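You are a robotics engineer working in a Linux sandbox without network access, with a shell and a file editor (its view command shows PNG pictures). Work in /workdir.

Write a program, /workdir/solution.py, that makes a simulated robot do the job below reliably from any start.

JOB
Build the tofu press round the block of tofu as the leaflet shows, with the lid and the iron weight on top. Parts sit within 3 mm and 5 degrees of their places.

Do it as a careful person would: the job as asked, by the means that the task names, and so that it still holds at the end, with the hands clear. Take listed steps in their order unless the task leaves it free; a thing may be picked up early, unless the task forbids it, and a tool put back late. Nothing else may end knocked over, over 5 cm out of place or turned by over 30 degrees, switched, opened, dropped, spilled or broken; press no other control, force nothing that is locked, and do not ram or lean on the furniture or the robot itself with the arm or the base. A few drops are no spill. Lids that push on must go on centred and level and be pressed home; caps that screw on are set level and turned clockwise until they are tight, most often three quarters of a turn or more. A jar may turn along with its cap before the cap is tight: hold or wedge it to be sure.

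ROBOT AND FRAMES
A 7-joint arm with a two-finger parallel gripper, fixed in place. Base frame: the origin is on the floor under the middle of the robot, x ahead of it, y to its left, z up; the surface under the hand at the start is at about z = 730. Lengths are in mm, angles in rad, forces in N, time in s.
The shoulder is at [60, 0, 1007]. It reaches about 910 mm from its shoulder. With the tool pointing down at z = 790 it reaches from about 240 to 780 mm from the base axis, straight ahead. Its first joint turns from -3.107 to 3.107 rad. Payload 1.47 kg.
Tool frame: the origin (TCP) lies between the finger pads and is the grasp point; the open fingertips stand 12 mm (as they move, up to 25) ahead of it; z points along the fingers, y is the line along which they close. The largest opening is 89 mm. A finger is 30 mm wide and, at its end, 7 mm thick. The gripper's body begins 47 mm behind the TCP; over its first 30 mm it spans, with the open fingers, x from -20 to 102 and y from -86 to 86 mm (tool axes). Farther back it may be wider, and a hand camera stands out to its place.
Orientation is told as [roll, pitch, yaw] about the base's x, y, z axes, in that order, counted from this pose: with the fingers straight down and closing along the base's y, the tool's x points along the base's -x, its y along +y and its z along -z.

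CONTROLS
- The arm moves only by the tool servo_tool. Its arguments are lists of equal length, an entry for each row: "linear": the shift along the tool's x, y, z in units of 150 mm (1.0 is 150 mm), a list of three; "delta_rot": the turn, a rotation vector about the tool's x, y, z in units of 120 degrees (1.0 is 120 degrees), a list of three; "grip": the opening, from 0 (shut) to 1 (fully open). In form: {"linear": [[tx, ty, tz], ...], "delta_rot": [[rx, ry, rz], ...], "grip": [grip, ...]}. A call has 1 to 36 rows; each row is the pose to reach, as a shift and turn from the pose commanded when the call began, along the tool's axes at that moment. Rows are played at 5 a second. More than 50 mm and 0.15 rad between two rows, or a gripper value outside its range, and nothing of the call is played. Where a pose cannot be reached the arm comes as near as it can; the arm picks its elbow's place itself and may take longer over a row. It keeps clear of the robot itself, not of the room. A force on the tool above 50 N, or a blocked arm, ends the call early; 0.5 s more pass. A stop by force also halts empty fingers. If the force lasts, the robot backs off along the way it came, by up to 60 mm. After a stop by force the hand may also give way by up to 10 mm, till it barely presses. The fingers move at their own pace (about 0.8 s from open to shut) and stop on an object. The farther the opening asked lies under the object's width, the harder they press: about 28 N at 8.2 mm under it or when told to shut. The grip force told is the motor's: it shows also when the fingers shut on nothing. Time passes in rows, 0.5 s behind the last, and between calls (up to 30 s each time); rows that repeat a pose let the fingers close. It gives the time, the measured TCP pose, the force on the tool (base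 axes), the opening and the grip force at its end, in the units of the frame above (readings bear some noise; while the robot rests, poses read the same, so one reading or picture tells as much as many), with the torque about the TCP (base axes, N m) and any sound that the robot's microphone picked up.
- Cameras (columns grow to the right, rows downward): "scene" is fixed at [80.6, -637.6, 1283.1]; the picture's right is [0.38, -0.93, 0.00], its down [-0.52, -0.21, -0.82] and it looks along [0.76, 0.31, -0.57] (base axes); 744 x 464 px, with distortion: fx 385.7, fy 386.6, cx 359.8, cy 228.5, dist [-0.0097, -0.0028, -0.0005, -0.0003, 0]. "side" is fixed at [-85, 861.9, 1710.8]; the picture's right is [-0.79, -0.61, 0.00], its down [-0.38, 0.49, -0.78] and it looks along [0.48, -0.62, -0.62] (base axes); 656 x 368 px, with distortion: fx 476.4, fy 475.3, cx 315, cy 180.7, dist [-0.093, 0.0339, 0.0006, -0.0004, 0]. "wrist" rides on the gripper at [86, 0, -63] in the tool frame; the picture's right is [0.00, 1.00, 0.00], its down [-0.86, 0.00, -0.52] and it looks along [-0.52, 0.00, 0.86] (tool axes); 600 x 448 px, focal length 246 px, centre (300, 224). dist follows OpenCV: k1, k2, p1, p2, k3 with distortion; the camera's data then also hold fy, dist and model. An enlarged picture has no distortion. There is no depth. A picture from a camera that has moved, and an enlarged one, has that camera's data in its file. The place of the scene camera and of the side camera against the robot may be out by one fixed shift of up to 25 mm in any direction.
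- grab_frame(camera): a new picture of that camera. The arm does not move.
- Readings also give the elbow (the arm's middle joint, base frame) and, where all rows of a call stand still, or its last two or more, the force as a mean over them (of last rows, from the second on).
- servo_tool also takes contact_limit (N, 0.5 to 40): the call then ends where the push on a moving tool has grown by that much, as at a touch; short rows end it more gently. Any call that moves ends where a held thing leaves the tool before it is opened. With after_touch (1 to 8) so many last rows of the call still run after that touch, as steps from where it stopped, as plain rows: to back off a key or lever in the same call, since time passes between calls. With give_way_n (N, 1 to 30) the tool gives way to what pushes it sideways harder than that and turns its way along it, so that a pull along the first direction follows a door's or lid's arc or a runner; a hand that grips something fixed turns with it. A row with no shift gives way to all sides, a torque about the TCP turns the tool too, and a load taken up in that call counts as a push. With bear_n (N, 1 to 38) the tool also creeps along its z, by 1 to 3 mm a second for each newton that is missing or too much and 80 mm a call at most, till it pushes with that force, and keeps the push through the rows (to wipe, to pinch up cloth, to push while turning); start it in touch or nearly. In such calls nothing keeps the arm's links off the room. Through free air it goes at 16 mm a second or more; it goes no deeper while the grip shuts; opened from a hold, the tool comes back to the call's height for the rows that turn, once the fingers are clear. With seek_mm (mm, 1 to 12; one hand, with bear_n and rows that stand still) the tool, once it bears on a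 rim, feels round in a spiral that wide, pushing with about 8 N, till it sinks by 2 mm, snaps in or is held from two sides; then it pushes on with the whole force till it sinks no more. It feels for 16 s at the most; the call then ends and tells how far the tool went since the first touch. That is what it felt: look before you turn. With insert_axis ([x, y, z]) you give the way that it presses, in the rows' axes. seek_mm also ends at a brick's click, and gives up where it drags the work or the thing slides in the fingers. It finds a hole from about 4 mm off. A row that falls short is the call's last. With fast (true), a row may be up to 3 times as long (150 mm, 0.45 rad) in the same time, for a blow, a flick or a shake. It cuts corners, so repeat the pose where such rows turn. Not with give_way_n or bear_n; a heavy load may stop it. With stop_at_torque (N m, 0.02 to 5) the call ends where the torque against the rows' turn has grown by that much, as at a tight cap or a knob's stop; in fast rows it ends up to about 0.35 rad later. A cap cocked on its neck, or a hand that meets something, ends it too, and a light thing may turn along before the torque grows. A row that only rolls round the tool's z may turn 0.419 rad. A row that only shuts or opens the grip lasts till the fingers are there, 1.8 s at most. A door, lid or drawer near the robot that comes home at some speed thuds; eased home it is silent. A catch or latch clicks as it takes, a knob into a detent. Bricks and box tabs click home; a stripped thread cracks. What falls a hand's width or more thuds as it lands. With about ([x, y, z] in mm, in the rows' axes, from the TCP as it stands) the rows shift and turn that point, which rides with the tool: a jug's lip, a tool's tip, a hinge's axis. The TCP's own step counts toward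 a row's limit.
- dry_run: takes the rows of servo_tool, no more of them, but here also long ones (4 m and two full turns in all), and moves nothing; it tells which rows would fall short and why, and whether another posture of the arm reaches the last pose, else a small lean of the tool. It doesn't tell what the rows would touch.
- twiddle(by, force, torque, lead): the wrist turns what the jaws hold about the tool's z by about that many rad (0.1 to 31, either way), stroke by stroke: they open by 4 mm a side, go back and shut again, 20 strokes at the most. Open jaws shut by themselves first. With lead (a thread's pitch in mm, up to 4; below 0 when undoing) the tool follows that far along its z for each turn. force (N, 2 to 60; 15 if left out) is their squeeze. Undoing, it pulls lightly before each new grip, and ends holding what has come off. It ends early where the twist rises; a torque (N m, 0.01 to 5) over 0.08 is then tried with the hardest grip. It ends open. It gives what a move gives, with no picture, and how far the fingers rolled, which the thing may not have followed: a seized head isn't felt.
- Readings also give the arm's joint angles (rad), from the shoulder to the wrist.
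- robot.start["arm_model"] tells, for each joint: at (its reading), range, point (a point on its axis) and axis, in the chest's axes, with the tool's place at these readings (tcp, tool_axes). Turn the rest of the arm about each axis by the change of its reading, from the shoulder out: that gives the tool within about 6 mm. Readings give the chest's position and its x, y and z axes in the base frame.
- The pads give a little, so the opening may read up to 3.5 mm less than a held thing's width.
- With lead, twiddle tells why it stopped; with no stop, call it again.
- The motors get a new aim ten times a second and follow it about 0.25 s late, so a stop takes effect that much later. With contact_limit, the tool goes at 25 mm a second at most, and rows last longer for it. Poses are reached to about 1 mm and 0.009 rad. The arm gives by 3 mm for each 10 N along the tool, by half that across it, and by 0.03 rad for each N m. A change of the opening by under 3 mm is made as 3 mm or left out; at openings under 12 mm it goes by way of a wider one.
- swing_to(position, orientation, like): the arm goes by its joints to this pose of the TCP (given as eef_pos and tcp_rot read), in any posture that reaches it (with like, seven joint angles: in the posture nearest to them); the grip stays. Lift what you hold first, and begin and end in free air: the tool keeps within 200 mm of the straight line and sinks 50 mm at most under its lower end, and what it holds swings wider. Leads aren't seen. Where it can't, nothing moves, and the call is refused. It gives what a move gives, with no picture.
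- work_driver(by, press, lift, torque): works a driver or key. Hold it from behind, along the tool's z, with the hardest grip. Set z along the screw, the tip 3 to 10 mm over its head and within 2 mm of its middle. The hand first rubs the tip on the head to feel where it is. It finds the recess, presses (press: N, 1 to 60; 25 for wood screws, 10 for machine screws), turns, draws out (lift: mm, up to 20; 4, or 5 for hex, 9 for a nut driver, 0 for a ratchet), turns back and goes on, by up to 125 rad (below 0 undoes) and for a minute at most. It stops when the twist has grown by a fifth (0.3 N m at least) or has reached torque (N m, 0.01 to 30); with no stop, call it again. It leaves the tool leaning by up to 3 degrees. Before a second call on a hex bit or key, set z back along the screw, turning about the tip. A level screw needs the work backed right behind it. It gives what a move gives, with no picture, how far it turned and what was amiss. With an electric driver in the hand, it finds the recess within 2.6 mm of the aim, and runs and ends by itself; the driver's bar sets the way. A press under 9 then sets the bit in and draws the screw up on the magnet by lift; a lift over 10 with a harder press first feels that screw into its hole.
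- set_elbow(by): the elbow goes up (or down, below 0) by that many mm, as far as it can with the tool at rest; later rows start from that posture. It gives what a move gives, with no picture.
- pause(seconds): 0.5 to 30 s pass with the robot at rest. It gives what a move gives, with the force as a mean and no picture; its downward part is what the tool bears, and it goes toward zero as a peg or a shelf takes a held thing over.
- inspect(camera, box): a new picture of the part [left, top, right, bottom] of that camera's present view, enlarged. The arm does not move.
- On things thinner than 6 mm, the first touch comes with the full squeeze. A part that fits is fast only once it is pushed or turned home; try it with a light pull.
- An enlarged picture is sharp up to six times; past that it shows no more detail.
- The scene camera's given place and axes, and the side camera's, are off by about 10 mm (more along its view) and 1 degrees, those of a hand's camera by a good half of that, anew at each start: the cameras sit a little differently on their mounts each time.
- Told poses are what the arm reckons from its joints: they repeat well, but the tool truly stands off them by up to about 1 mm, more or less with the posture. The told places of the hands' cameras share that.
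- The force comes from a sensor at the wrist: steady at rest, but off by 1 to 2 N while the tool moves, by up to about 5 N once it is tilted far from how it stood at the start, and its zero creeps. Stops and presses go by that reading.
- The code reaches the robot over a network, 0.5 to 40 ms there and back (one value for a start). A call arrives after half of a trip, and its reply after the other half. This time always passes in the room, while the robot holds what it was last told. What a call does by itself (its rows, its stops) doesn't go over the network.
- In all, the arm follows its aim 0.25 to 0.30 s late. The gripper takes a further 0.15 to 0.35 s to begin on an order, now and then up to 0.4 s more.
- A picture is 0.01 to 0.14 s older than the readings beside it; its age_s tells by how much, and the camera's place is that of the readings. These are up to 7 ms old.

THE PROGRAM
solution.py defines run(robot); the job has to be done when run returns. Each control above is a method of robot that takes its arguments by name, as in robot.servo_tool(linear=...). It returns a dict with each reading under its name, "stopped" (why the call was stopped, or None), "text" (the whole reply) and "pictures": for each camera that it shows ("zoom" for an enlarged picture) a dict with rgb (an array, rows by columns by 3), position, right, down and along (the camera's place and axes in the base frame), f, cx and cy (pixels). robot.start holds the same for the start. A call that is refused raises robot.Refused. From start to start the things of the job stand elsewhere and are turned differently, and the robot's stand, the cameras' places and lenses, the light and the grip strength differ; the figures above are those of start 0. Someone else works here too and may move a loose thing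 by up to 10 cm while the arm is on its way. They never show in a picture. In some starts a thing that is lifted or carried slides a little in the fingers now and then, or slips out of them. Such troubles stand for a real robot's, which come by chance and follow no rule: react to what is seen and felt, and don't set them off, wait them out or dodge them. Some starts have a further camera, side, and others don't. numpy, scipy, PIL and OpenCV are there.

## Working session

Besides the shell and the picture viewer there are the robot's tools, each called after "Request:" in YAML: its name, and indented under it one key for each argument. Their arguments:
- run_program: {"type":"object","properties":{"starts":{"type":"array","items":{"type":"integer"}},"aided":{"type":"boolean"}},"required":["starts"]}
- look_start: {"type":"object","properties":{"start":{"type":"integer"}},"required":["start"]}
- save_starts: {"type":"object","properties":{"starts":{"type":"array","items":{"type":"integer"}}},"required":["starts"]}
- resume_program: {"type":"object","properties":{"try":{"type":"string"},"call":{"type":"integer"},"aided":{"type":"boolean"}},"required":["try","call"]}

Start 0 reads:
time_s: 0.0
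eef_pos: [387.7, -204.0, 1078.2]
tcp_rot: [0.0, 0.0, 0.002]
ft_force: [0.0, 0.0, 0.0]
wrist_torque: [0.0, 0.0, 0.0]
width: 88.7
grasp_force: 0.0
joint angles: [-0.665, -0.314, 0.091, 2.04, 0.028, 1.414, 2.557]
elbow: [31.0, 29.0, 1301.8]
chest position: [-0.1, 0.0, 1007.1]
chest axes: [[1.0, 0.0004, 0.0], [-0.0004, 1.0, 0.0], [0.0, 0.0, 1.0]]
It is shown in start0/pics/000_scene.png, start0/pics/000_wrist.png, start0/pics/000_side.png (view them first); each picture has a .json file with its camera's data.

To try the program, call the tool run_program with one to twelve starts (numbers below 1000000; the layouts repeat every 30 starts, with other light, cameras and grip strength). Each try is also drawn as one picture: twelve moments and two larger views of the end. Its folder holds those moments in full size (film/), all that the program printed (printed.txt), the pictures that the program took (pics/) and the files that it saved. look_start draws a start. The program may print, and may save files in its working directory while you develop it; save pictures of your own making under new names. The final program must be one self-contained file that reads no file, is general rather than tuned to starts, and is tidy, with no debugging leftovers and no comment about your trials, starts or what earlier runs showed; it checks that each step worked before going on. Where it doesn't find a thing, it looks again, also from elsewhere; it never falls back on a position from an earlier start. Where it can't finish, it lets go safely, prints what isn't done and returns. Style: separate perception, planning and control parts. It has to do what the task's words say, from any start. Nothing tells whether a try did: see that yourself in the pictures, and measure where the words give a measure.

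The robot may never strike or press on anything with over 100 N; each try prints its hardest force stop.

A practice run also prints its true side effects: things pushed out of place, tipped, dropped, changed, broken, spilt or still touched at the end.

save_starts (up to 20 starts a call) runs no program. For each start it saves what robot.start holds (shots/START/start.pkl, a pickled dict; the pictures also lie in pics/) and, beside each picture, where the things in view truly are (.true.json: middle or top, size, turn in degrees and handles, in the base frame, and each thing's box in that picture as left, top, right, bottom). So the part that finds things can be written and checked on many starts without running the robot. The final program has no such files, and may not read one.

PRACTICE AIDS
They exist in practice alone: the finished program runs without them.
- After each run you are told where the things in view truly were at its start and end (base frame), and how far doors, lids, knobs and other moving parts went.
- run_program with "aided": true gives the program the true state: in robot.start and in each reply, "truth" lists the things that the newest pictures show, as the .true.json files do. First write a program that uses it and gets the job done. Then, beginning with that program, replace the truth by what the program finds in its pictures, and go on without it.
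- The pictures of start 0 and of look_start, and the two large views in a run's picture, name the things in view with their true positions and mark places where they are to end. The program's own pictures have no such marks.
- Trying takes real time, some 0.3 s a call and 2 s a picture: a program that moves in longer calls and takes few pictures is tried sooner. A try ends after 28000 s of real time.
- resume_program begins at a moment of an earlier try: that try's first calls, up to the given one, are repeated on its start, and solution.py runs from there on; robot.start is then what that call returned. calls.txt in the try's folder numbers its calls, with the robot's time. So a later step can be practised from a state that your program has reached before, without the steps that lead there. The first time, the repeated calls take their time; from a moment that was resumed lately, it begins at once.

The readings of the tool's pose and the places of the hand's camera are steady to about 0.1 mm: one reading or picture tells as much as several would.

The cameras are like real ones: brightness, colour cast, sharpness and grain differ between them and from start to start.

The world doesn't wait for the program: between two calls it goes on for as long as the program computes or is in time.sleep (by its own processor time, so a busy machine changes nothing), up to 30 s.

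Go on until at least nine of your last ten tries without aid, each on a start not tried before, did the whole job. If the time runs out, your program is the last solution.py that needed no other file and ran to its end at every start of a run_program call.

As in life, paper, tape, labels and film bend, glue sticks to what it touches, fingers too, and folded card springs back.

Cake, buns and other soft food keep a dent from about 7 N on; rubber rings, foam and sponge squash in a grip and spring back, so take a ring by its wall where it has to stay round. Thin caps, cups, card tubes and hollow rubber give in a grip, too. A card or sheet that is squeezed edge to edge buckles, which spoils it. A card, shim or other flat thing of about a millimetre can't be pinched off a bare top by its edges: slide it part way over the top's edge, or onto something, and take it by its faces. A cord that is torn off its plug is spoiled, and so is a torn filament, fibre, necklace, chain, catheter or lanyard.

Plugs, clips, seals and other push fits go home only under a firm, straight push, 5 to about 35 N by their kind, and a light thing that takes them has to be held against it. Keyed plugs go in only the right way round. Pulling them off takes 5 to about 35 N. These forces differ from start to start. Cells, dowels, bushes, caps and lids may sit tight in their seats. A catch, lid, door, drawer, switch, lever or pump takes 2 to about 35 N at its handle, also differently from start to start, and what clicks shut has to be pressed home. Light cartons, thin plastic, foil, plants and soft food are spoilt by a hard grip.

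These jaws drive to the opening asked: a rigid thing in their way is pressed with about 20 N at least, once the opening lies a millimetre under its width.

View /workdir/start0/pics/000_scene.png

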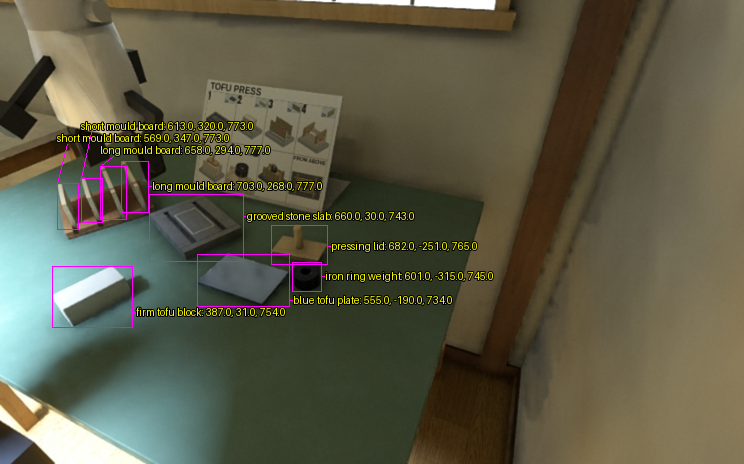

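View /workdir/start0/pics/000_wrist.png

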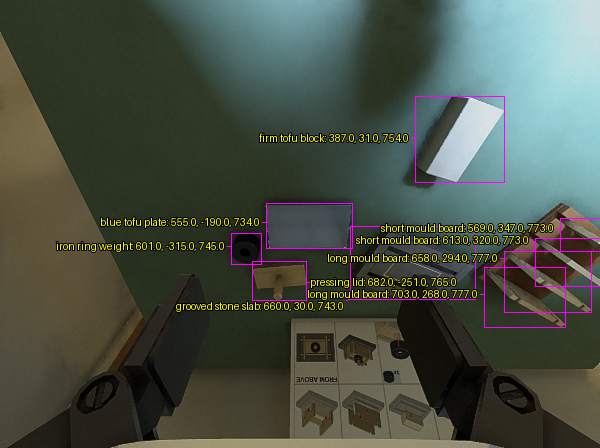

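View /workdir/start0/pics/000_side.png

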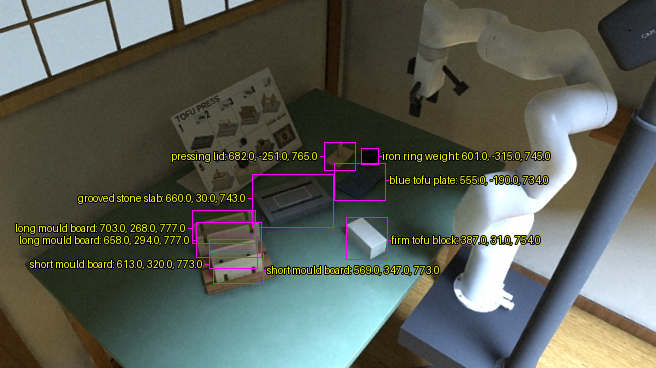

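```bash
cd /workdir; ls -laR . | head -50; for f in start0/pics/*.json; do echo $f; cat $f; echo; done; nproc; free -g; python3 --version; pip list 2>/dev/null
```

```text
.:
total 16
drwxr-xr-x  4 agent agent 4096 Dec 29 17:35 .
drwxr-xr-x 22 root  root  4096 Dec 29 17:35 ..
drwxr-xr-x  2 agent agent 4096 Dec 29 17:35 pics
drwxr-xr-x  3 agent agent 4096 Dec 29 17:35 start0

./pics:
total 8
drwxr-xr-x 2 agent agent 4096 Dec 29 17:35 .
drwxr-xr-x 4 agent agent 4096 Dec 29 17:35 ..

./start0:
total 12
drwxr-xr-x 3 agent agent 4096 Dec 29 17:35 .
drwxr-xr-x 4 agent agent 4096 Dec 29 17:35 ..
drwxr-xr-x 2 agent agent 4096 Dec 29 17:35 pics

./start0/pics:
total 1052
drwxr-xr-x 2 agent agent   4096 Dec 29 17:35 .
drwxr-xr-x 3 agent agent   4096 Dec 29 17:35 ..
-rw-r--r-- 1 agent agent    277 Jan  1  1970 000_scene.json
-rw-r--r-- 1 agent agent 378634 Jan  1  1970 000_scene.png
-rw-r--r-- 1 agent agent    274 Jan  1  1970 000_side.json
-rw-r--r-- 1 agent agent 353234 Jan  1  1970 000_side.png
-rw-r--r-- 1 agent agent    194 Jan  1  1970 000_wrist.json
-rw-r--r-- 1 agent agent 317763 Jan  1  1970 000_wrist.png
start0/pics/000_scene.json
{"position": [80.6, -637.6, 1283.1], "right": [0.3755, -0.9268, 0.0], "down": [-0.5242, -0.2124, -0.8247], "along": [0.7643, 0.3097, -0.5656], "f": 385.7, "cx": 359.8, "cy": 228.5, "fy": 386.6, "dist": [-0.0097, -0.0028, -0.0005, -0.0003, 0], "model": "radial", "age_s": 0.124}
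start0/pics/000_side.json
{"position": [-85.0, 861.9, 1710.8], "right": [-0.7886, -0.6149, 0.0], "down": [-0.3837, 0.4922, -0.7814], "along": [0.4804, -0.6162, -0.6241], "f": 476.4, "cx": 315.0, "cy": 180.7, "fy": 475.3, "dist": [-0.093, 0.0339, 0.0006, -0.0004, 0], "model": "radial", "age_s": 0.11}
start0/pics/000_wrist.json
{"position": [301.8, -203.7, 1140.6], "right": [-0.0004, 1.0, 0.0002], "down": [0.8564, 0.0002, 0.5164], "along": [0.5164, 0.0004, -0.8564], "f": 245.9, "cx": 300.0, "cy": 224.0, "age_s": 0.102}
2
               total        used        free      shared  buff/cache   available
Mem:               3           0           3           0           0           3
Swap:              0           0           0
Python 3.13.15
```

Request:
save_starts:
  starts: [0,1,2,3,4,5,6,7,8,9,10,11,12,13,14,15,16,17,18,19]

```text
shots/0: start.pkl, pics/000_scene.true.json, pics/000_wrist.true.json, pics/000_side.true.json
shots/1: start.pkl, pics/000_scene.true.json, pics/000_wrist.true.json, pics/000_side.true.json
shots/2: start.pkl, pics/000_scene.true.json, pics/000_wrist.true.json, pics/000_side.true.json
shots/3: start.pkl, pics/000_scene.true.json, pics/000_wrist.true.json, pics/000_side.true.json
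shots/4: start.pkl, pics/000_scene.true.json, pics/000_wrist.true.json, pics/000_side.true.json
shots/5: start.pkl, pics/000_scene.true.json, pics/000_wrist.true.json, pics/000_side.true.json
shots/6: start.pkl, pics/000_scene.true.json, pics/000_wrist.true.json, pics/000_side.true.json
shots/7: start.pkl, pics/000_scene.true.json, pics/000_wrist.true.json, pics/000_side.true.json
shots/8: start.pkl, pics/000_scene.true.json, pics/000_wrist.true.json, pics/000_side.true.json
shots/9: start.pkl, pics/000_scene.true.json, pics/000_wrist.true.json, pics/000_side.true.json
shots/10: start.pkl, pics/000_scene.true.json, pics/000_wrist.true.json, pics/000_side.true.json
shots/11: start.pkl, pics/000_scene.true.json, pics/000_wrist.true.json, pics/000_side.true.json
shots/12: start.pkl, pics/000_scene.true.json, pics/000_wrist.true.json, pics/000_side.true.json
shots/13: start.pkl, pics/000_scene.true.json, pics/000_wrist.true.json, pics/000_side.true.json
shots/14: start.pkl, pics/000_scene.true.json, pics/000_wrist.true.json, pics/000_side.true.json
shots/15: start.pkl, pics/000_scene.true.json, pics/000_wrist.true.json, pics/000_side.true.json
shots/16: start.pkl, pics/000_scene.true.json, pics/000_wrist.true.json, pics/000_side.true.json
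shots/17: start.pkl, pics/000_scene.true.json, pics/000_wrist.true.json, pics/000_side.true.json
shots/18: start.pkl, pics/000_scene.true.json, pics/000_wrist.true.json, pics/000_side.true.json
shots/19: start.pkl, pics/000_scene.true.json, pics/000_wrist.true.json, pics/000_side.true.json
```

```bash
cd /workdir; cat > solution.py <<'E'
import numpy as np
def run(robot):
    s=robot.start
    for k,v in s.items():
        if k not in('pictures',): print(k, v)
    for b in ([185,70,355,220],[190,75,275,150],[260,80,345,155],[190,135,275,210],[255,140,340,215],[140,185,250,270],[50,150,160,245],[260,215,340,300]):
        r=robot.inspect(camera='scene',box=b)
        print(r['text'])
        print({k:(v if k!='rgb' else v.shape) for k,v in r['pictures']['zoom'].items()})
E
python3 -c "import numpy,scipy,cv2,PIL;print(numpy.__version__,scipy.__version__,cv2.__version__,PIL.__version__)"; python3 -c "import matplotlib"; python3 -c "import numba"; which gcc
```

```text
2.3.5 1.16.1 4.12.0 12.3.0Traceback (most recent call last):
  File "<string>", line 1, in <module>
    import matplotlib
ModuleNotFoundError: No module named 'matplotlib'
Traceback (most recent call last):
  File "<string>", line 1, in <module>
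    import numba
ModuleNotFoundError: No module named 'numba'
which: no gcc in (/usr/local/sbin:/usr/local/bin:/usr/sbin:/usr/bin:/sbin:/bin)
```

Request:
run_program:
  starts: [0]
  aided: true

```text
start 0: the program ran to its end; ended at 0 s after 8 calls; force stops 0; side effects: none; picture: runs/002_start0/film.png
truly, at the start (base frame, mm): grooved stone slab middle [660.0, 30.0, 743.0], turned 66.0 degrees; firm tofu block middle [387.0, 31.0, 754.0], turned -17.0 degrees; long mould board middle [658.0, 294.0, 777.0], turned -121.0 degrees; short mould board middle [569.0, 347.0, 773.0], turned -121.0 degrees; long mould board middle [703.0, 268.0, 777.0], turned -121.0 degrees; short mould board middle [613.0, 320.0, 773.0], turned -121.0 degrees; pressing lid middle [682.0, -251.0, 765.0], turned -84.0 degrees; iron ring weight middle [601.0, -315.0, 745.0], turned 179.0 degrees; blue tofu plate middle [555.0, -190.0, 734.0], turned -90.0 degrees
truly, at the end (base frame, mm): grooved stone slab middle [660.0, 30.0, 743.0], turned 66.0 degrees; firm tofu block middle [387.0, 31.0, 754.0], turned -17.0 degrees; long mould board middle [658.0, 294.0, 777.0], turned -121.0 degrees; short mould board middle [569.0, 347.0, 773.0], turned -121.0 degrees; long mould board middle [703.0, 268.0, 777.0], turned -121.0 degrees; short mould board middle [613.0, 320.0, 773.0], turned -121.0 degrees; pressing lid middle [682.0, -251.0, 765.0], turned -84.0 degrees; iron ring weight middle [601.0, -315.0, 745.0], turned 179.0 degrees; blue tofu plate middle [555.0, -190.0, 734.0], turned -90.0 degrees
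[[-1.0, -0.0005, 0.0003], [-0.0005, 1.0, 0.0001], [-0.0003, 0.0, -1.0]]}
3.07 times; it has an f, cx and cy of its own
{'position': array([  80.6, -637.6, 1283.1]), 'right': array([ 0.3755, -0.9268,  0.    ]), 'down': array([-0.5242, -0.2124, -0.8247]), 'along': array([ 0.7643,  0.3097, -0.5656]), 'f': 1185.8, 'cx': 648.8, 'cy': 487.7, 'age_s': 0.107, 'rgb': (462, 744, 3)}
6.14 times; it has an f, cx and cy of its own
{'position': array([  80.6, -637.6, 1283.1]), 'right': array([ 0.3755, -0.9268,  0.    ]), 'down': array([-0.5242, -0.2124, -0.8247]), 'along': array([ 0.7643,  0.3097, -0.5656]), 'f': 2369.0, 'cx': 1155.4, 'cy': 942.9, 'age_s': 0.124, 'rgb': (462, 744, 3)}
6.15 times; it has an f, cx and cy of its own
{'position': array([  80.6, -637.6, 1283.1]), 'right': array([ 0.3755, -0.9268,  0.    ]), 'down': array([-0.5242, -0.2124, -0.8247]), 'along': array([ 0.7643,  0.3097, -0.5656]), 'f': 2371.7, 'cx': 724.9, 'cy': 912.5, 'age_s': 0.121, 'rgb': (462, 744, 3)}
6.16 times; it has an f, cx and cy of its own
{'position': array([  80.6, -637.6, 1283.1]), 'right': array([ 0.3755, -0.9268,  0.    ]), 'down': array([-0.5242, -0.2124, -0.8247]), 'along': array([ 0.7643,  0.3097, -0.5656]), 'f': 2374.4, 'cx': 1156.7, 'cy': 575.1, 'age_s': 0.128, 'rgb': (462, 744, 3)}
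6.17 times; it has an f, cx and cy of its own
{'position': array([  80.6, -637.6, 1283.1]), 'right': array([ 0.3755, -0.9268,  0.    ]), 'down': array([-0.5242, -0.2124, -0.8247]), 'along': array([ 0.7643,  0.3097, -0.5656]), 'f': 2379.8, 'cx': 756.4, 'cy': 544.8, 'age_s': 0.101, 'rgb': (462, 744, 3)}
5.43 times; it has an f, cx and cy of its own
{'position': array([  80.6, -637.6, 1283.1]), 'right': array([ 0.3755, -0.9268,  0.    ]), 'down': array([-0.5242, -0.2124, -0.8247]), 'along': array([ 0.7643,  0.3097, -0.5656]), 'f': 2093.6, 'cx': 1268.6, 'cy': 235.8, 'age_s': 0.098, 'rgb': (462, 744, 3)}
4.84 times; it has an f, cx and cy of its own
{'position': array([  80.6, -637.6, 1283.1]), 'right': array([ 0.3755, -0.9268,  0.    ]), 'down': array([-0.5242, -0.2124, -0.8247]), 'along': array([ 0.7643,  0.3097, -0.5656]), 'f': 1865.6, 'cx': 1611.1, 'cy': 380.9, 'age_s': 0.115, 'rgb': (462, 744, 3)}
5.44 times; it has an f, cx and cy of its own
{'position': array([  80.6, -637.6, 1283.1]), 'right': array([ 0.3755, -0.9268,  0.    ]), 'down': array([-0.5242, -0.2124, -0.8247]), 'along': array([ 0.7643,  0.3097, -0.5656]), 'f': 2097.9, 'cx': 697.4, 'cy': 73.2, 'age_s': 0.122, 'rgb': (462, 744, 3)}
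```

```bash
cd /workdir; ls -R runs/002_start0; head -c 5000 runs/002_start0/printed.txt; cat shots/0/pics/000_scene.true.json
```

```text
runs/002_start0:
calls.txt
film
film.png
pics
printed.txt
solution.py

runs/002_start0/film:
00_0s.png
01_0s.png
02_0s.png
03_0s.png
04_0s.png
05_0s.png
06_0s.png
07_0s.png
08_0s.png
09_0s.png
10_0s.png
11_0s.png

runs/002_start0/pics:
000_scene.json
000_scene.png
000_side.json
000_side.png
000_wrist.json
000_wrist.png
001_zoom.json
001_zoom.png
002_zoom.json
002_zoom.png
003_zoom.json
003_zoom.png
004_zoom.json
004_zoom.png
005_zoom.json
005_zoom.png
006_zoom.json
006_zoom.png
007_zoom.json
007_zoom.png
008_zoom.json
008_zoom.png
stopped None
text time_s: 0.0
eef_pos: [387.7, -204.0, 1078.2]
tcp_rot: [0.0, 0.0, 0.002]
ft_force: [0.0, 0.0, 0.0]
wrist_torque: [0.0, 0.0, 0.0]
width: 88.7
grasp_force: 0.0
joint angles: [-0.665, -0.314, 0.091, 2.04, 0.028, 1.414, 2.557]
elbow: [31.0, 29.0, 1301.8]
chest position: [-0.1, 0.0, 1007.1]
chest axes: [[1.0, 0.0004, 0.0], [-0.0004, 1.0, 0.0], [0.0, 0.0, 1.0]]
time_s 0.0
eef_pos [387.7, -204.0, 1078.2]
tcp_rot [0.0, 0.0, 0.002]
ft_force [0.0, 0.0, 0.0]
wrist_torque [0.0, 0.0, 0.0]
width 88.7
grasp_force 0.0
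joint angles [-0.665, -0.314, 0.091, 2.04, 0.028, 1.414, 2.557]
elbow [31.0, 29.0, 1301.8]
chest position [-0.1, 0.0, 1007.1]
chest axes [[1.0, 0.0004, 0.0], [-0.0004, 1.0, 0.0], [0.0, 0.0, 1.0]]
truth [{'name': 'grooved stone slab', 'centre': [660.0, 30.0, 743.0], 'size': [210.0, 140.0, 26.0], 'yaw': 66.0, 'tilt': 0, 'foot_top_z': [730.0, 756.0]}, {'name': 'firm tofu block', 'centre': [387.0, 31.0, 754.0], 'size': [110.0, 56.0, 48.0], 'yaw': -17.0, 'tilt': 0, 'foot_top_z': [730.0, 778.0]}, {'name': 'long mould board', 'centre': [658.0, 294.0, 777.0], 'size': [170.0, 9.0, 78.0], 'yaw': -121.0, 'tilt': 0, 'foot_top_z': [738.0, 816.0]}, {'name': 'short mould board', 'centre': [569.0, 347.0, 773.0], 'size': [122.0, 9.0, 70.0], 'yaw': -121.0, 'tilt': 0, 'foot_top_z': [738.0, 808.0]}, {'name': 'long mould board', 'centre': [703.0, 268.0, 777.0], 'size': [170.0, 9.0, 78.0], 'yaw': -121.0, 'tilt': 0, 'foot_top_z': [738.0, 816.0]}, {'name': 'short mould board', 'centre': [613.0, 320.0, 773.0], 'size': [122.0, 9.0, 70.0], 'yaw': -121.0, 'tilt': 0, 'foot_top_z': [738.0, 808.0]}, {'name': 'pressing lid', 'centre': [682.0, -251.0, 765.0], 'size': [113.0, 61.0, 70.0], 'yaw': -84.0, 'tilt': 0, 'foot_top_z': [730.0, 800.0]}, {'name': 'iron ring weight', 'centre': [601.0, -315.0, 745.0], 'size': [56.0, 56.0, 30.0], 'yaw': 179.0, 'tilt': 0, 'foot_top_z': [730.0, 760.0]}, {'name': 'blue tofu plate', 'centre': [555.0, -190.0, 734.0], 'size': [160.0, 100.0, 9.0], 'yaw': -90.0, 'tilt': 0, 'foot_top_z': [730.0, 739.0]}]
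arm_model {'at': [-0.66567, -0.31433, 0.09093, 2.04064, 0.02827, 1.41441, 2.55743], 'range': [[-3.05433, 3.05433], [-2.02458, 2.05949], [-3.05433, 3.05433], [-0.05236, 3.15905], [-3.05433, 3.05433], [-1.65806, 3.10669], [-3.05433, 3.05433]], 'point': [[60.0, 0.0, 0.0], [60.0, 0.0, 0.0], [-11.3, 56.0, 278.6], [30.8, 29.0, 294.8], [324.4, -162.3, 317.9], [324.4, -162.3, 317.9], [387.8, -204.1, 220.9]], 'axis': [[0.0, 0.0, 1.0], [0.6176, 0.7865, 0.0], [-0.2432, 0.191, 0.951], [0.5471, 0.8366, -0.0281], [0.8242, -0.5443, -0.156], [0.5511, 0.8345, -0.0001], [-0.0003, 0.0, -1.0]], 'slides': [False, False, False, False, False, False, False], 'tcp': [387.7, -204.1, 71.1], 'tool_axes': [[-1.0, -0.0005, 0.0003], [-0.0005, 1.0, 0.0001], [-0.0003, 0.0, -1.0]]}
3.07 times; it has an f, cx and cy of its own
{'position': array([  80.6, -637.6, 1283.1]), 'right': array([ 0.3755, -0.9268,  0.    ]), 'down': array([-0.5242, -0.2124, -0.8247]), 'along': array([ 0.7643,  0.3097, -0.5656]), 'f': 1185.8, 'cx': 648.8, 'cy': 487.7, 'age_s': 0.107, 'rgb': (462, 744, 3)}
6.14 times; it has an f, cx and cy of its own
{'position': array([  80.6, -637.6, 1283.1]), 'right': array([ 0.3755, -0.9268,  0.    ]), 'down': array([-0.5242, -0.2124, -0.8247]), 'along': array([ 0.7643,  0.3097, -0.5656]), 'f': 2369.0, 'cx': 1155.4, 'cy': 942.9, 'age_s': 0.124, 'rgb': (462, 744, 3)}
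6.15 times; it has an f, cx and cy of its own
{'position': array([  80.6, -637.6, 1283.1]), 'right': array([ 0.3755, -0.9268,  0.    ]), 'down': array([-0.5242, -0.2124, -0.8247]), 'along': array([ 0.7643,  0.3097, -0.5656]), 'f': 2371.7, 'cx': 724.9, 'cy': 912.5, 'age_s': 0.121, 'rgb': (462, 744, 3)}
6.16 times; it has an f, cx and cy of its own
{'position': array([  80.6, -637.6, 1283.1]), 'right': array([ 0.3755, -0.9268,  0.    ]), 'down': array([-0.5242, -0.2124, -0.8247]), 'along': array([ 0.7643,  0.3097, -0.5656]), 'f': 2374.4, 'cx': 1156.7, 'cy': 575.1, 'age_s': 0.128, 'rgb': (462, 744, 3)}
6.17 times; it has an f, cx and cy of its own
{'position': array([  80.6, -637.6, 1283.1]), 'right': array([ 0.3755, -0.9268,  0.    ]), 'down': array([-0.5242, -0.2124, -0.8247]), 'along': array([ 0.7643,  0.3097, -0.5656]), 'f': 2379.8, 'cx': 756.4, 'cy': 544.8, 'age_s': 0.101, 'rgb': (462, 744, 3)}
5.43 times; it has an f, cx and cy of its own
{'position': array([  80.6, -637.6, 1283.1]), 'right': array([ 0.3755, -0.9268,  0.    ]), 'down': array([-0.5242, -0.2124, -0.8247]), 'along': array([ 0.7643,  0.3097, -0.5656]), 'f': 2093.6, 'cx': 1268.6, 'cy': 235.8, 'age_s': 0.098, 'rgb': (462, 744, 3)}
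4.84 times; it has an f, cx and cy of its own
{'position': array([  80.6, -637.6, 1283.1]), 'right': array([ 0.3755, -0.9268,  0.    ]), 'down': array([-0.5242, -0.2124, -0.8247]), 'along': array([ 0.7643,  0.3097, -0.5656]), 'f': 1865.6, 'cx': 1611.1, 'cy': 380.9, 'age_s': 0.115, 'rgb': (462, 744, 3)}
5.44 times; it has an f, cx and cy of its own
{'position': array([ {"time_s": 0.0, "things": [{"name": "grooved stone slab", "centre": [660.0, 30.0, 743.0], "size": [210.0, 140.0, 26.0], "yaw": 66.0, "tilt": 0, "foot_top_z": [730.0, 756.0], "box": [149, 194, 243, 261]}, {"name": "firm tofu block", "centre": [387.0, 31.0, 754.0], "size": [110.0, 56.0, 48.0], "yaw": -17.0, "tilt": 0, "foot_top_z": [730.0, 778.0], "box": [52, 266, 132, 327]}, {"name": "long mould board", "centre": [658.0, 294.0, 777.0], "size": [170.0, 9.0, 78.0], "yaw": -121.0, "tilt": 0, "foot_top_z": [738.0, 816.0], "box": [100, 166, 126, 219]}, {"name": "short mould board", "centre": [569.0, 347.0, 773.0], "size": [122.0, 9.0, 70.0], "yaw": -121.0, "tilt": 0, "foot_top_z": [738.0, 808.0], "box": [57, 183, 78, 229]}, {"name": "long mould board", "centre": [703.0, 268.0, 777.0], "size": [170.0, 9.0, 78.0], "yaw": -121.0, "tilt": 0, "foot_top_z": [738.0, 816.0], "box": [121, 161, 148, 212]}, {"name": "short mould board", "centre": [613.0, 320.0, 773.0], "size": [122.0, 9.0, 70.0], "yaw": -121.0, "tilt": 0, "foot_top_z": [738.0, 808.0], "box": [81, 178, 102, 222]}, {"name": "pressing lid", "centre": [682.0, -251.0, 765.0], "size": [113.0, 61.0, 70.0], "yaw": -84.0, "tilt": 0, "foot_top_z": [730.0, 800.0], "box": [271, 225, 327, 264]}, {"name": "iron ring weight", "centre": [601.0, -315.0, 745.0], "size": [56.0, 56.0, 30.0], "yaw": 179.0, "tilt": 0, "foot_top_z": [730.0, 760.0], "box": [292, 262, 321, 291]}, {"name":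 "blue tofu plate", "centre": [555.0, -190.0, 734.0], "size": [160.0, 100.0, 9.0], "yaw": -90.0, "tilt": 0, "foot_top_z": [730.0, 739.0], "box": [197, 254, 289, 306]}]}
```

View /workdir/runs/002_start0/film.png

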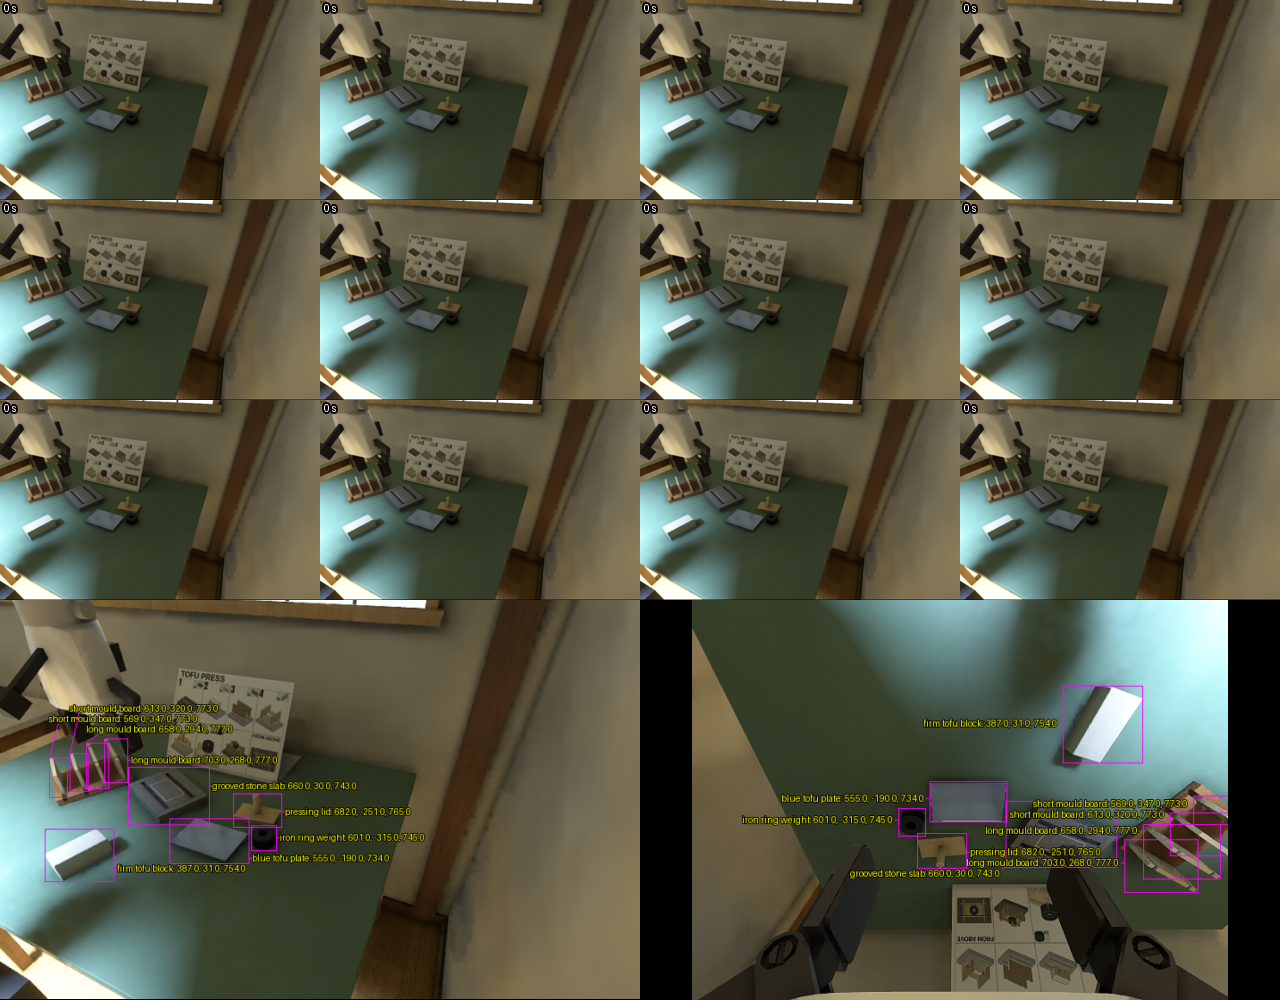

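View /workdir/runs/002_start0/pics/001_zoom.png

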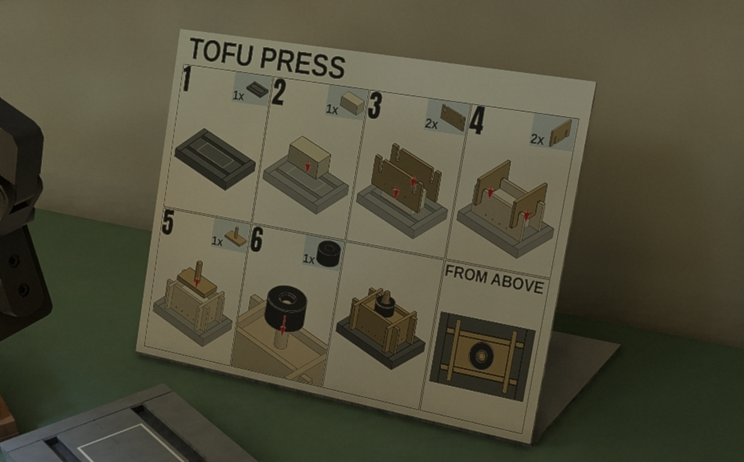

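```bash
cd /workdir; cat > mont.py <<'E'
import sys,cv2,numpy as np
def mont(files,out,cols=2,gain=None,w=None):
    ims=[cv2.imread(f) if isinstance(f,str) else f for f in files]
    if w: ims=[cv2.resize(i,(w,int(i.shape[0]*w/i.shape[1])),interpolation=cv2.INTER_AREA) for i in ims]
    if gain: ims=[np.clip((i/255.)**gain*255,0,255).astype(np.uint8) for i in ims]
    H=max(i.shape[0] for i in ims);W=max(i.shape[1] for i in ims)
    rows=(len(ims)+cols-1)//cols
    o=np.zeros((rows*H,cols*W,3),np.uint8)
    for k,i in enumerate(ims):
        o[k//cols*H:k//cols*H+i.shape[0],k%cols*W:k%cols*W+i.shape[1]]=i
    cv2.imwrite(out,o)
if __name__=='__main__':
    out,cols,gain,w=sys.argv[1:5]
    mont(sys.argv[5:],out,int(cols),float(gain),int(w))
E
python3 mont.py pics/a.png 2 0.7 0 runs/002_start0/pics/00[2-5]_zoom.png;python3 mont.py pics/b.png 2 0.7 0 runs/002_start0/pics/00[6-8]_zoom.png
```

```text
(no output)
```

View /workdir/pics/a.png

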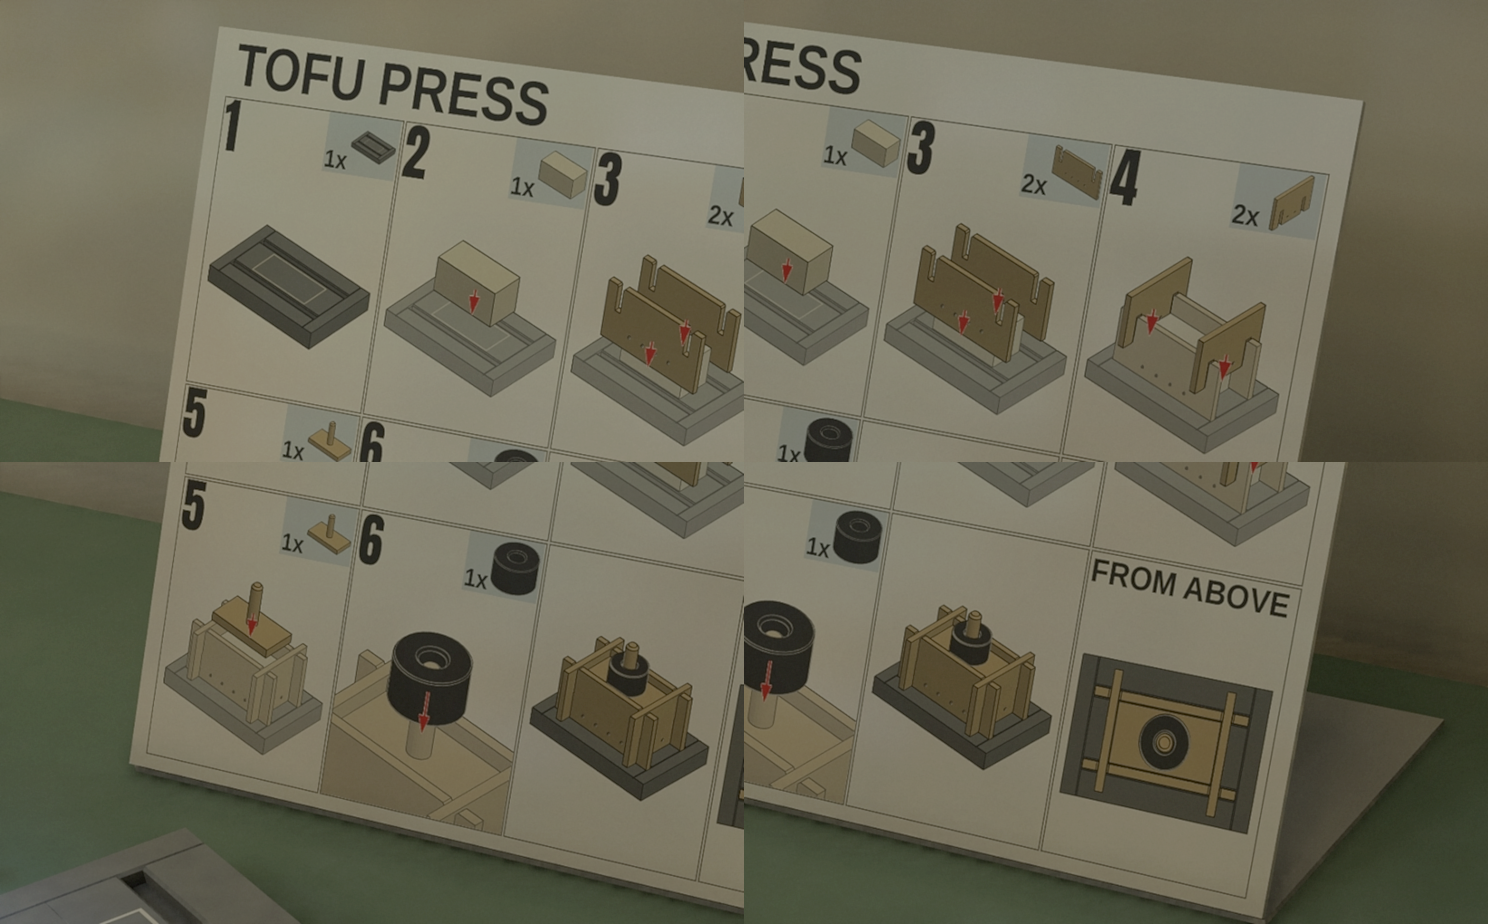

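View /workdir/pics/b.png

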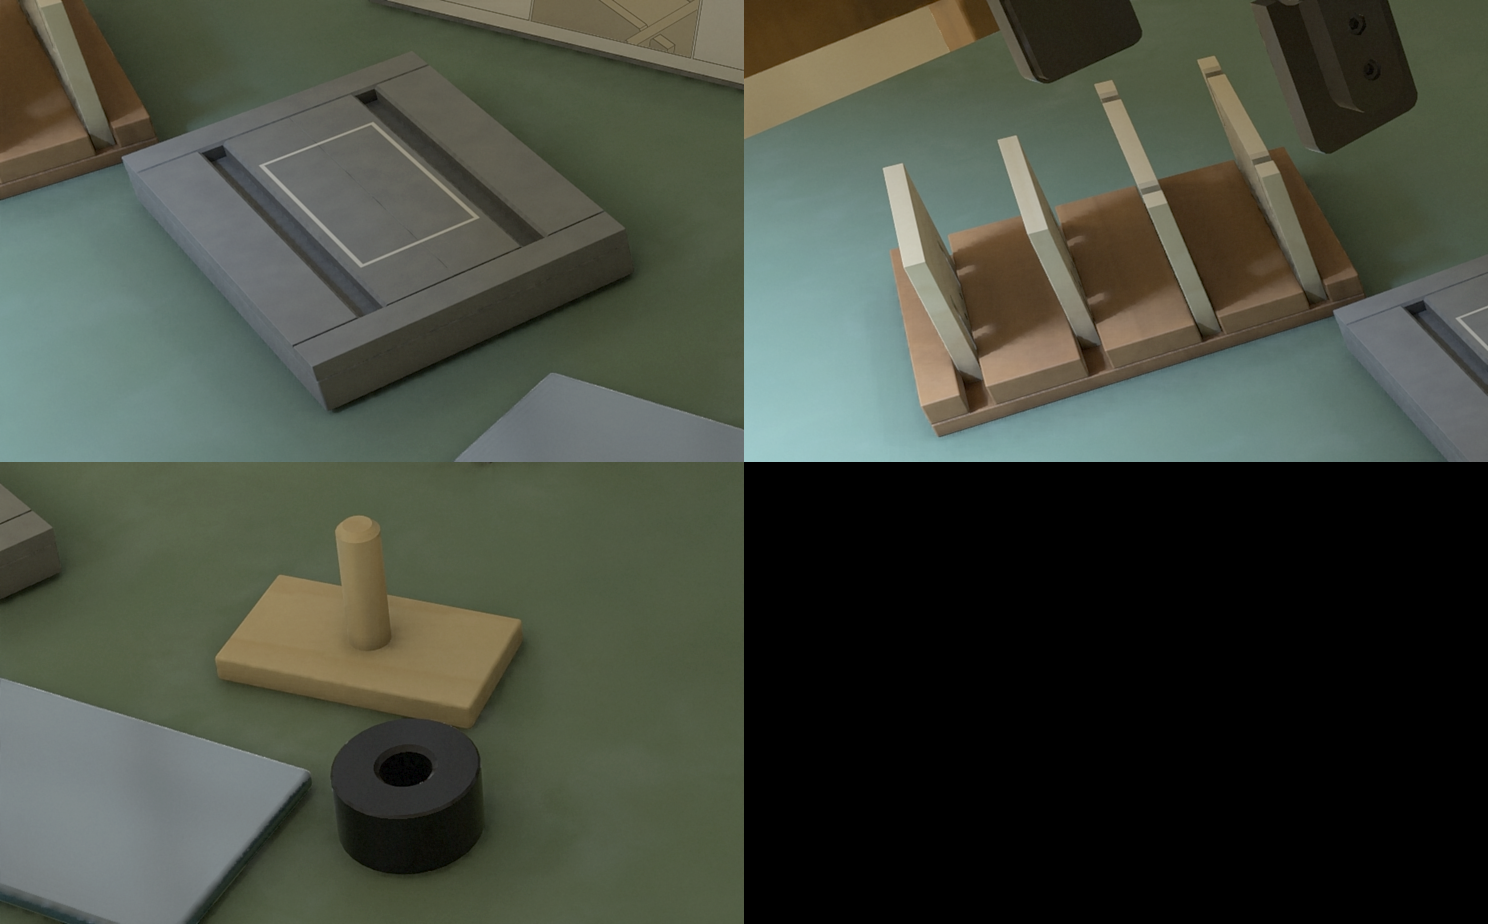

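```bash
cd /workdir; python3 mont.py pics/a.png 3 0.8 620 $(for i in 1 2 3 4 5 6 7 8 9; do echo shots/$i/pics/000_scene.png; done);python3 mont.py pics/b.png 3 0.8 620 $(for i in 10 11 12 13 14 15 16 17 18; do echo shots/$i/pics/000_scene.png; done)
cat > st.py <<'E'
import pickle,json,glob
for i in range(20):
    s=pickle.load(open(f'shots/{i}/start.pkl','rb'))
    print(i,s['eef_pos'],s['tcp_rot'],s['chest position'],s['width'],list(s['pictures']),[(round(p['f']),p['rgb'].shape[:2]) for p in s['pictures'].values()])
    T={}
    for f in glob.glob(f'shots/{i}/pics/*.true.json'):
        for t in json.load(open(f))['things']:
            T[(t['name'],tuple(t['centre']))]=t
    print('    ',' | '.join(f"{t['name'].split()[0]} {[int(c) for c in t['centre']]} {int(t['yaw'])} {'x'.join(str(int(c)) for c in t['size'])}" for k,t in sorted(T.items())))
E
python3 st.py
```

```text
0 [387.7, -204.0, 1078.2] [0.0, 0.0, 0.002] [-0.1, 0.0, 1007.1] 88.7 ['scene', 'wrist', 'side'] [(386, (464, 744)), (246, (448, 600)), (476, (368, 656))]
     blue [555, -190, 734] -90 160x100x9 | firm [387, 31, 754] -17 110x56x48 | grooved [660, 30, 743] 66 210x140x26 | iron [601, -315, 745] 179 56x56x30 | long [658, 294, 777] -121 170x9x78 | long [703, 268, 777] -121 170x9x78 | pressing [682, -251, 765] -84 113x61x70 | short [569, 347, 773] -121 122x9x70 | short [613, 320, 773] -121 122x9x70
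1 [442.0, 26.8, 1080.5] [0.0, 0.0, 0.0] [-0.1, -0.0, 1007.0] 88.7 ['scene', 'wrist', 'side'] [(327, (464, 744)), (246, (448, 600)), (476, (368, 656))]
     blue [498, -111, 734] -87 160x100x9 | firm [441, -81, 762] 147 110x56x48 | grooved [467, 138, 743] -108 210x140x26 | iron [657, 183, 745] -49 56x56x30 | long [535, 436, 777] -61 170x9x78 | long [580, 461, 777] -61 170x9x78 | pressing [751, -153, 765] 135 113x61x70 | short [443, 386, 773] -61 122x9x70 | short [489, 411, 773] -61 122x9x70
2 [274.5, 389.6, 1002.0] [0.002, 0.0, 0.0] [0.1, -0.0, 1007.1] 88.8 ['scene', 'wrist', 'side'] [(376, (464, 744)), (246, (448, 600)), (476, (368, 656))]
     board [592, 341, 740] -93 180x200x20 | firm [410, -113, 763] 116 110x56x48 | grooved [513, 75, 743] -27 210x140x26 | iron [716, 55, 745] -75 56x56x30 | long [617, 339, 777] -93 170x9x78 | long [669, 336, 777] -93 170x9x78 | pressing [748, -180, 765] 85 113x61x70 | short [514, 345, 773] -93 122x9x70 | short [566, 342, 773] -93 122x9x70
3 [416.1, 334.8, 1059.7] [0.0, 0.0, 0.0] [0.1, -0.0, 1007.0] 88.8 ['scene', 'wrist', 'side'] [(406, (464, 744)), (246, (448, 600)), (476, (368, 656))]
     board [613, 255, 740] -115 180x200x20 | firm [746, 31, 754] 111 110x56x48 | grooved [511, -15, 743] 173 210x140x26 | iron [664, -271, 745] 110 56x56x30 | long [637, 244, 777] -115 170x9x78 | long [684, 222, 777] -115 170x9x78 | pressing [841, -354, 765] -172 113x61x70 | short [542, 287, 773] -115 122x9x70 | short [590, 266, 773] -115 122x9x70
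4 [263.9, 286.8, 1037.9] [0.0, 0.0, 0.0] [-0.1, 0.1, 1007.0] 88.8 ['scene', 'wrist', 'side'] [(315, (464, 744)), (246, (448, 600)), (476, (368, 656))]
     board [536, 322, 740] -76 180x200x20 | firm [377, -43, 754] -30 110x56x48 | grooved [580, 90, 743] -90 210x140x26 | iron [737, -301, 745] 43 56x56x30 | long [561, 328, 777] -76 170x9x78 | long [612, 341, 777] -76 170x9x78 | pressing [742, 116, 765] -62 113x61x70 | short [460, 303, 773] -76 122x9x70 | short [511, 316, 773] -76 122x9x70
5 [291.5, 353.4, 987.7] [0.0, 0.0, 0.0] [0.1, -0.1, 1007.1] 88.9 ['scene', 'wrist', 'side'] [(350, (464, 744)), (246, (448, 600)), (476, (368, 656))]
     board [653, 255, 740] -106 180x200x20 | firm [839, -363, 754] 124 110x56x48 | grooved [397, -15, 743] 120 210x140x26 | iron [607, 1, 745] 65 56x56x30 | long [678, 247, 777] -106 170x9x78 | long [728, 233, 777] -106 170x9x78 | pressing [745, -133, 765] -139 113x61x70 | short [578, 277, 773] -106 122x9x70 | short [628, 262, 773] -106 122x9x70
6 [412.5, 272.5, 1042.9] [0.0, 0.0, 0.0] [-0.0, -0.2, 1006.9] 88.7 ['scene', 'wrist', 'side'] [(355, (464, 744)), (246, (448, 600)), (476, (368, 656))]
     board [664, 225, 740] -91 180x200x20 | firm [498, -279, 760] -70 110x56x48 | grooved [513, -2, 743] 2 210x140x26 | iron [742, -256, 745] -83 56x56x30 | long [690, 224, 777] -91 170x9x78 | long [742, 223, 777] -91 170x9x78 | pressing [732, -29, 765] 87 113x61x70 | short [586, 227, 773] -91 122x9x70 | short [638, 226, 773] -91 122x9x70
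7 [459.9, -52.7, 997.1] [0.002, 0.002, 0.002] [0.1, 0.1, 1007.0] 88.9 ['scene', 'wrist', 'side'] [(387, (464, 744)), (246, (448, 600)), (476, (368, 656))]
     blue [555, -190, 734] -90 160x100x9 | firm [709, 92, 754] 87 110x56x48 | grooved [549, 39, 743] -76 210x140x26 | iron [814, -256, 745] 171 56x56x30 | long [511, 326, 777] -69 170x9x78 | long [560, 345, 777] -69 170x9x78 | pressing [718, -100, 765] 130 113x61x70 | short [414, 288, 773] -69 122x9x70 | short [463, 307, 773] -69 122x9x70
8 [463.0, 4.7, 978.0] [0.002, -0.002, 0.002] [-0.0, -0.1, 1006.9] 88.8 ['scene', 'wrist', 'side'] [(314, (464, 744)), (246, (448, 600)), (476, (368, 656))]
     blue [555, -140, 734] -90 160x100x9 | board [547, 319, 740] -89 180x200x20 | firm [549, -258, 758] -11 110x56x48 | grooved [671, 121, 743] -168 210x140x26 | iron [687, -292, 745] 56 56x56x30 | long [573, 320, 777] -89 170x9x78 | long [625, 320, 777] -89 170x9x78 | pressing [475, 142, 765] 34 113x61x70 | short [469, 318, 773] -89 122x9x70 | short [521, 319, 773] -89 122x9x70
9 [481.2, -231.4, 1011.6] [0.0, 0.0, 0.0] [0.0, -0.1, 1006.9] 88.8 ['scene', 'wrist', 'side'] [(300, (464, 744)), (246, (448, 600)), (476, (368, 656))]
     blue [506, -192, 734] -105 160x100x9 | firm [434, -103, 759] -39 110x56x48 | grooved [551, 76, 743] -88 210x140x26 | iron [684, -316, 745] 134 56x56x30 | long [542, 305, 777] -84 170x9x78 | long [594, 310, 777] -84 170x9x78 | pressing [725, -76, 765] -146 113x61x70 | short [439, 294, 773] -84 122x9x70 | short [491, 300, 773] -84 122x9x70
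10 [260.1, 250.3, 1026.3] [0.0, 0.0, 0.0] [0.2, -0.1, 1006.9] 88.9 ['scene', 'wrist', 'side'] [(314, (464, 744)), (246, (448, 600)), (476, (368, 656))]
     board [524, 336, 740] -111 180x200x20 | firm [736, 165, 754] 9 110x56x48 | grooved [540, 57, 743] 101 210x140x26 | iron [349, -49, 745] 89 56x56x30 | long [548, 326, 777] -111 170x9x78 | long [597, 307, 777] -111 170x9x78 | pressing [732, -81, 765] 138 113x61x70 | short [451, 364, 773] -111 122x9x70 | short [500, 345, 773] -111 122x9x70
11 [452.8, -96.8, 1003.7] [0.0, 0.0, 0.0] [0.1, 0.0, 1007.0] 88.8 ['scene', 'wrist', 'side'] [(398, (464, 744)), (246, (448, 600)), (476, (368, 656))]
     blue [519, -168, 734] -96 160x100x9 | firm [511, -214, 763] 94 110x56x48 | grooved [626, 92, 743] 118 210x140x26 | iron [511, -378, 745] 34 56x56x30 | long [636, 381, 777] -57 170x9x78 | long [679, 409, 777] -57 170x9x78 | pressing [715, -134, 765] -109 113x61x70 | short [549, 324, 773] -57 122x9x70 | short [592, 352, 773] -57 122x9x70
12 [377.9, 103.7, 1075.5] [0.0, 0.0, 0.002] [-0.0, -0.1, 1006.9] 88.7 ['scene', 'wrist', 'side'] [(313, (464, 744)), (246, (448, 600)), (476, (368, 656))]
     firm [525, -252, 759] 89 110x56x48 | grooved [670, 34, 743] -6 210x140x26 | iron [353, -25, 745] 148 56x56x30 | long [689, 245, 777] -79 170x9x78 | long [741, 254, 777] -79 170x9x78 | pressing [740, -202, 765] 10 113x61x70 | short [587, 225, 773] -79 122x9x70 | short [638, 235, 773] -79 122x9x70
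13 [400.2, -176.2, 1066.6] [0.0, 0.0, 0.002] [-0.1, 0.1, 1006.9] 88.8 ['scene', 'wrist', 'side'] [(358, (464, 744)), (246, (448, 600)), (476, (368, 656))]
     blue [585, -270, 734] -77 160x100x9 | firm [493, -263, 760] 154 110x56x48 | grooved [574, 1, 743] 104 210x140x26 | iron [745, -303, 745] -85 56x56x30 | long [621, 275, 777] -114 170x9x78 | long [668, 254, 777] -114 170x9x78 | pressing [747, -110, 765] 62 113x61x70 | short [526, 318, 773] -114 122x9x70 | short [573, 297, 773] -114 122x9x70
14 [377.8, 262.0, 979.3] [0.002, 0.0, -0.002] [-0.1, -0.1, 1006.8] 88.7 ['scene', 'wrist', 'side'] [(319, (464, 744)), (246, (448, 600)), (476, (368, 656))]
     board [639, 348, 740] -79 180x200x20 | firm [554, -172, 763] -39 110x56x48 | grooved [494, 100, 743] 30 210x140x26 | iron [703, -188, 745] 48 56x56x30 | long [665, 353, 777] -79 170x9x78 | long [716, 364, 777] -79 170x9x78 | pressing [750, -37, 765] -32 113x61x70 | short [563, 333, 773] -79 122x9x70 | short [614, 343, 773] -79 122x9x70
15 [391.1, 23.8, 1070.9] [0.0, 0.0, 0.0] [0.1, 0.2, 1007.0] 88.8 ['scene', 'wrist', 'side'] [(363, (464, 744)), (246, (448, 600)), (476, (368, 656))]
     blue [459, -210, 734] -93 160x100x9 | board [571, 202, 740] -91 180x200x20 | firm [403, -245, 763] -157 110x56x48 | grooved [660, -36, 743] -149 210x140x26 | iron [578, -400, 745] -149 56x56x30 | long [597, 202, 777] -91 170x9x78 | long [649, 200, 777] -91 170x9x78 | pressing [748, -271, 765] 36 113x61x70 | short [493, 204, 773] -91 122x9x70 | short [545, 203, 773] -91 122x9x70
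16 [467.0, 9.0, 1006.4] [0.0, 0.0, -0.002] [-0.1, -0.0, 1007.0] 88.8 ['scene', 'wrist', 'side'] [(351, (464, 744)), (246, (448, 600)), (476, (368, 656))]
     blue [555, -90, 734] -90 160x100x9 | firm [535, -324, 754] 0 110x56x48 | grooved [532, 133, 743] 14 210x140x26 | iron [696, -16, 745] -170 56x56x30 | long [571, 433, 777] -71 170x9x78 | long [621, 450, 777] -71 170x9x78 | pressing [732, -130, 765] 165 113x61x70 | short [473, 400, 773] -71 122x9x70 | short [522, 417, 773] -71 122x9x70
17 [443.2, -134.7, 981.8] [0.0, 0.0, 0.002] [0.1, 0.1, 1007.1] 88.8 ['scene', 'wrist', 'side'] [(278, (464, 744)), (246, (448, 600)), (476, (368, 656))]
     blue [425, -187, 734] -84 160x100x9 | firm [336, -229, 759] -161 110x56x48 | grooved [505, 27, 743] 10 210x140x26 | iron [813, -351, 745] -90 56x56x30 | long [698, 251, 777] -114 170x9x78 | long [746, 230, 777] -114 170x9x78 | pressing [735, -188, 765] 176 113x61x70 | short [604, 294, 773] -114 122x9x70 | short [651, 273, 773] -114 122x9x70
18 [495.7, -198.4, 1026.1] [0.0, 0.0, 0.002] [0.1, 0.1, 1007.0] 88.8 ['scene', 'wrist', 'side'] [(400, (464, 744)), (246, (448, 600)), (476, (368, 656))]
     blue [555, -140, 734] -90 160x100x9 | firm [853, -229, 754] -86 110x56x48 | grooved [636, 114, 743] -10 210x140x26 | iron [517, -317, 745] -93 56x56x30 | long [542, 350, 777] -75 170x9x78 | long [593, 363, 777] -75 170x9x78 | pressing [739, -100, 765] 123 113x61x70 | short [442, 323, 773] -75 122x9x70 | short [492, 337, 773] -75 122x9x70
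19 [246.2, 333.8, 1056.3] [0.0, -0.002, 0.0] [0.2, 0.1, 1007.2] 88.8 ['scene', 'wrist', 'side'] [(309, (464, 744)), (246, (448, 600)), (469, (368, 656))]
     firm [451, -150, 760] -151 110x56x48 | grooved [587, 53, 743] -132 210x140x26 | iron [616, -342, 745] 96 56x56x30 | long [592, 324, 777] -118 170x9x78 | long [638, 300, 777] -118 170x9x78 | pressing [751, -281, 765] 39 113x61x70 | short [500, 373, 773] -118 122x9x70 | short [546, 348, 773] -118 122x9x70
```

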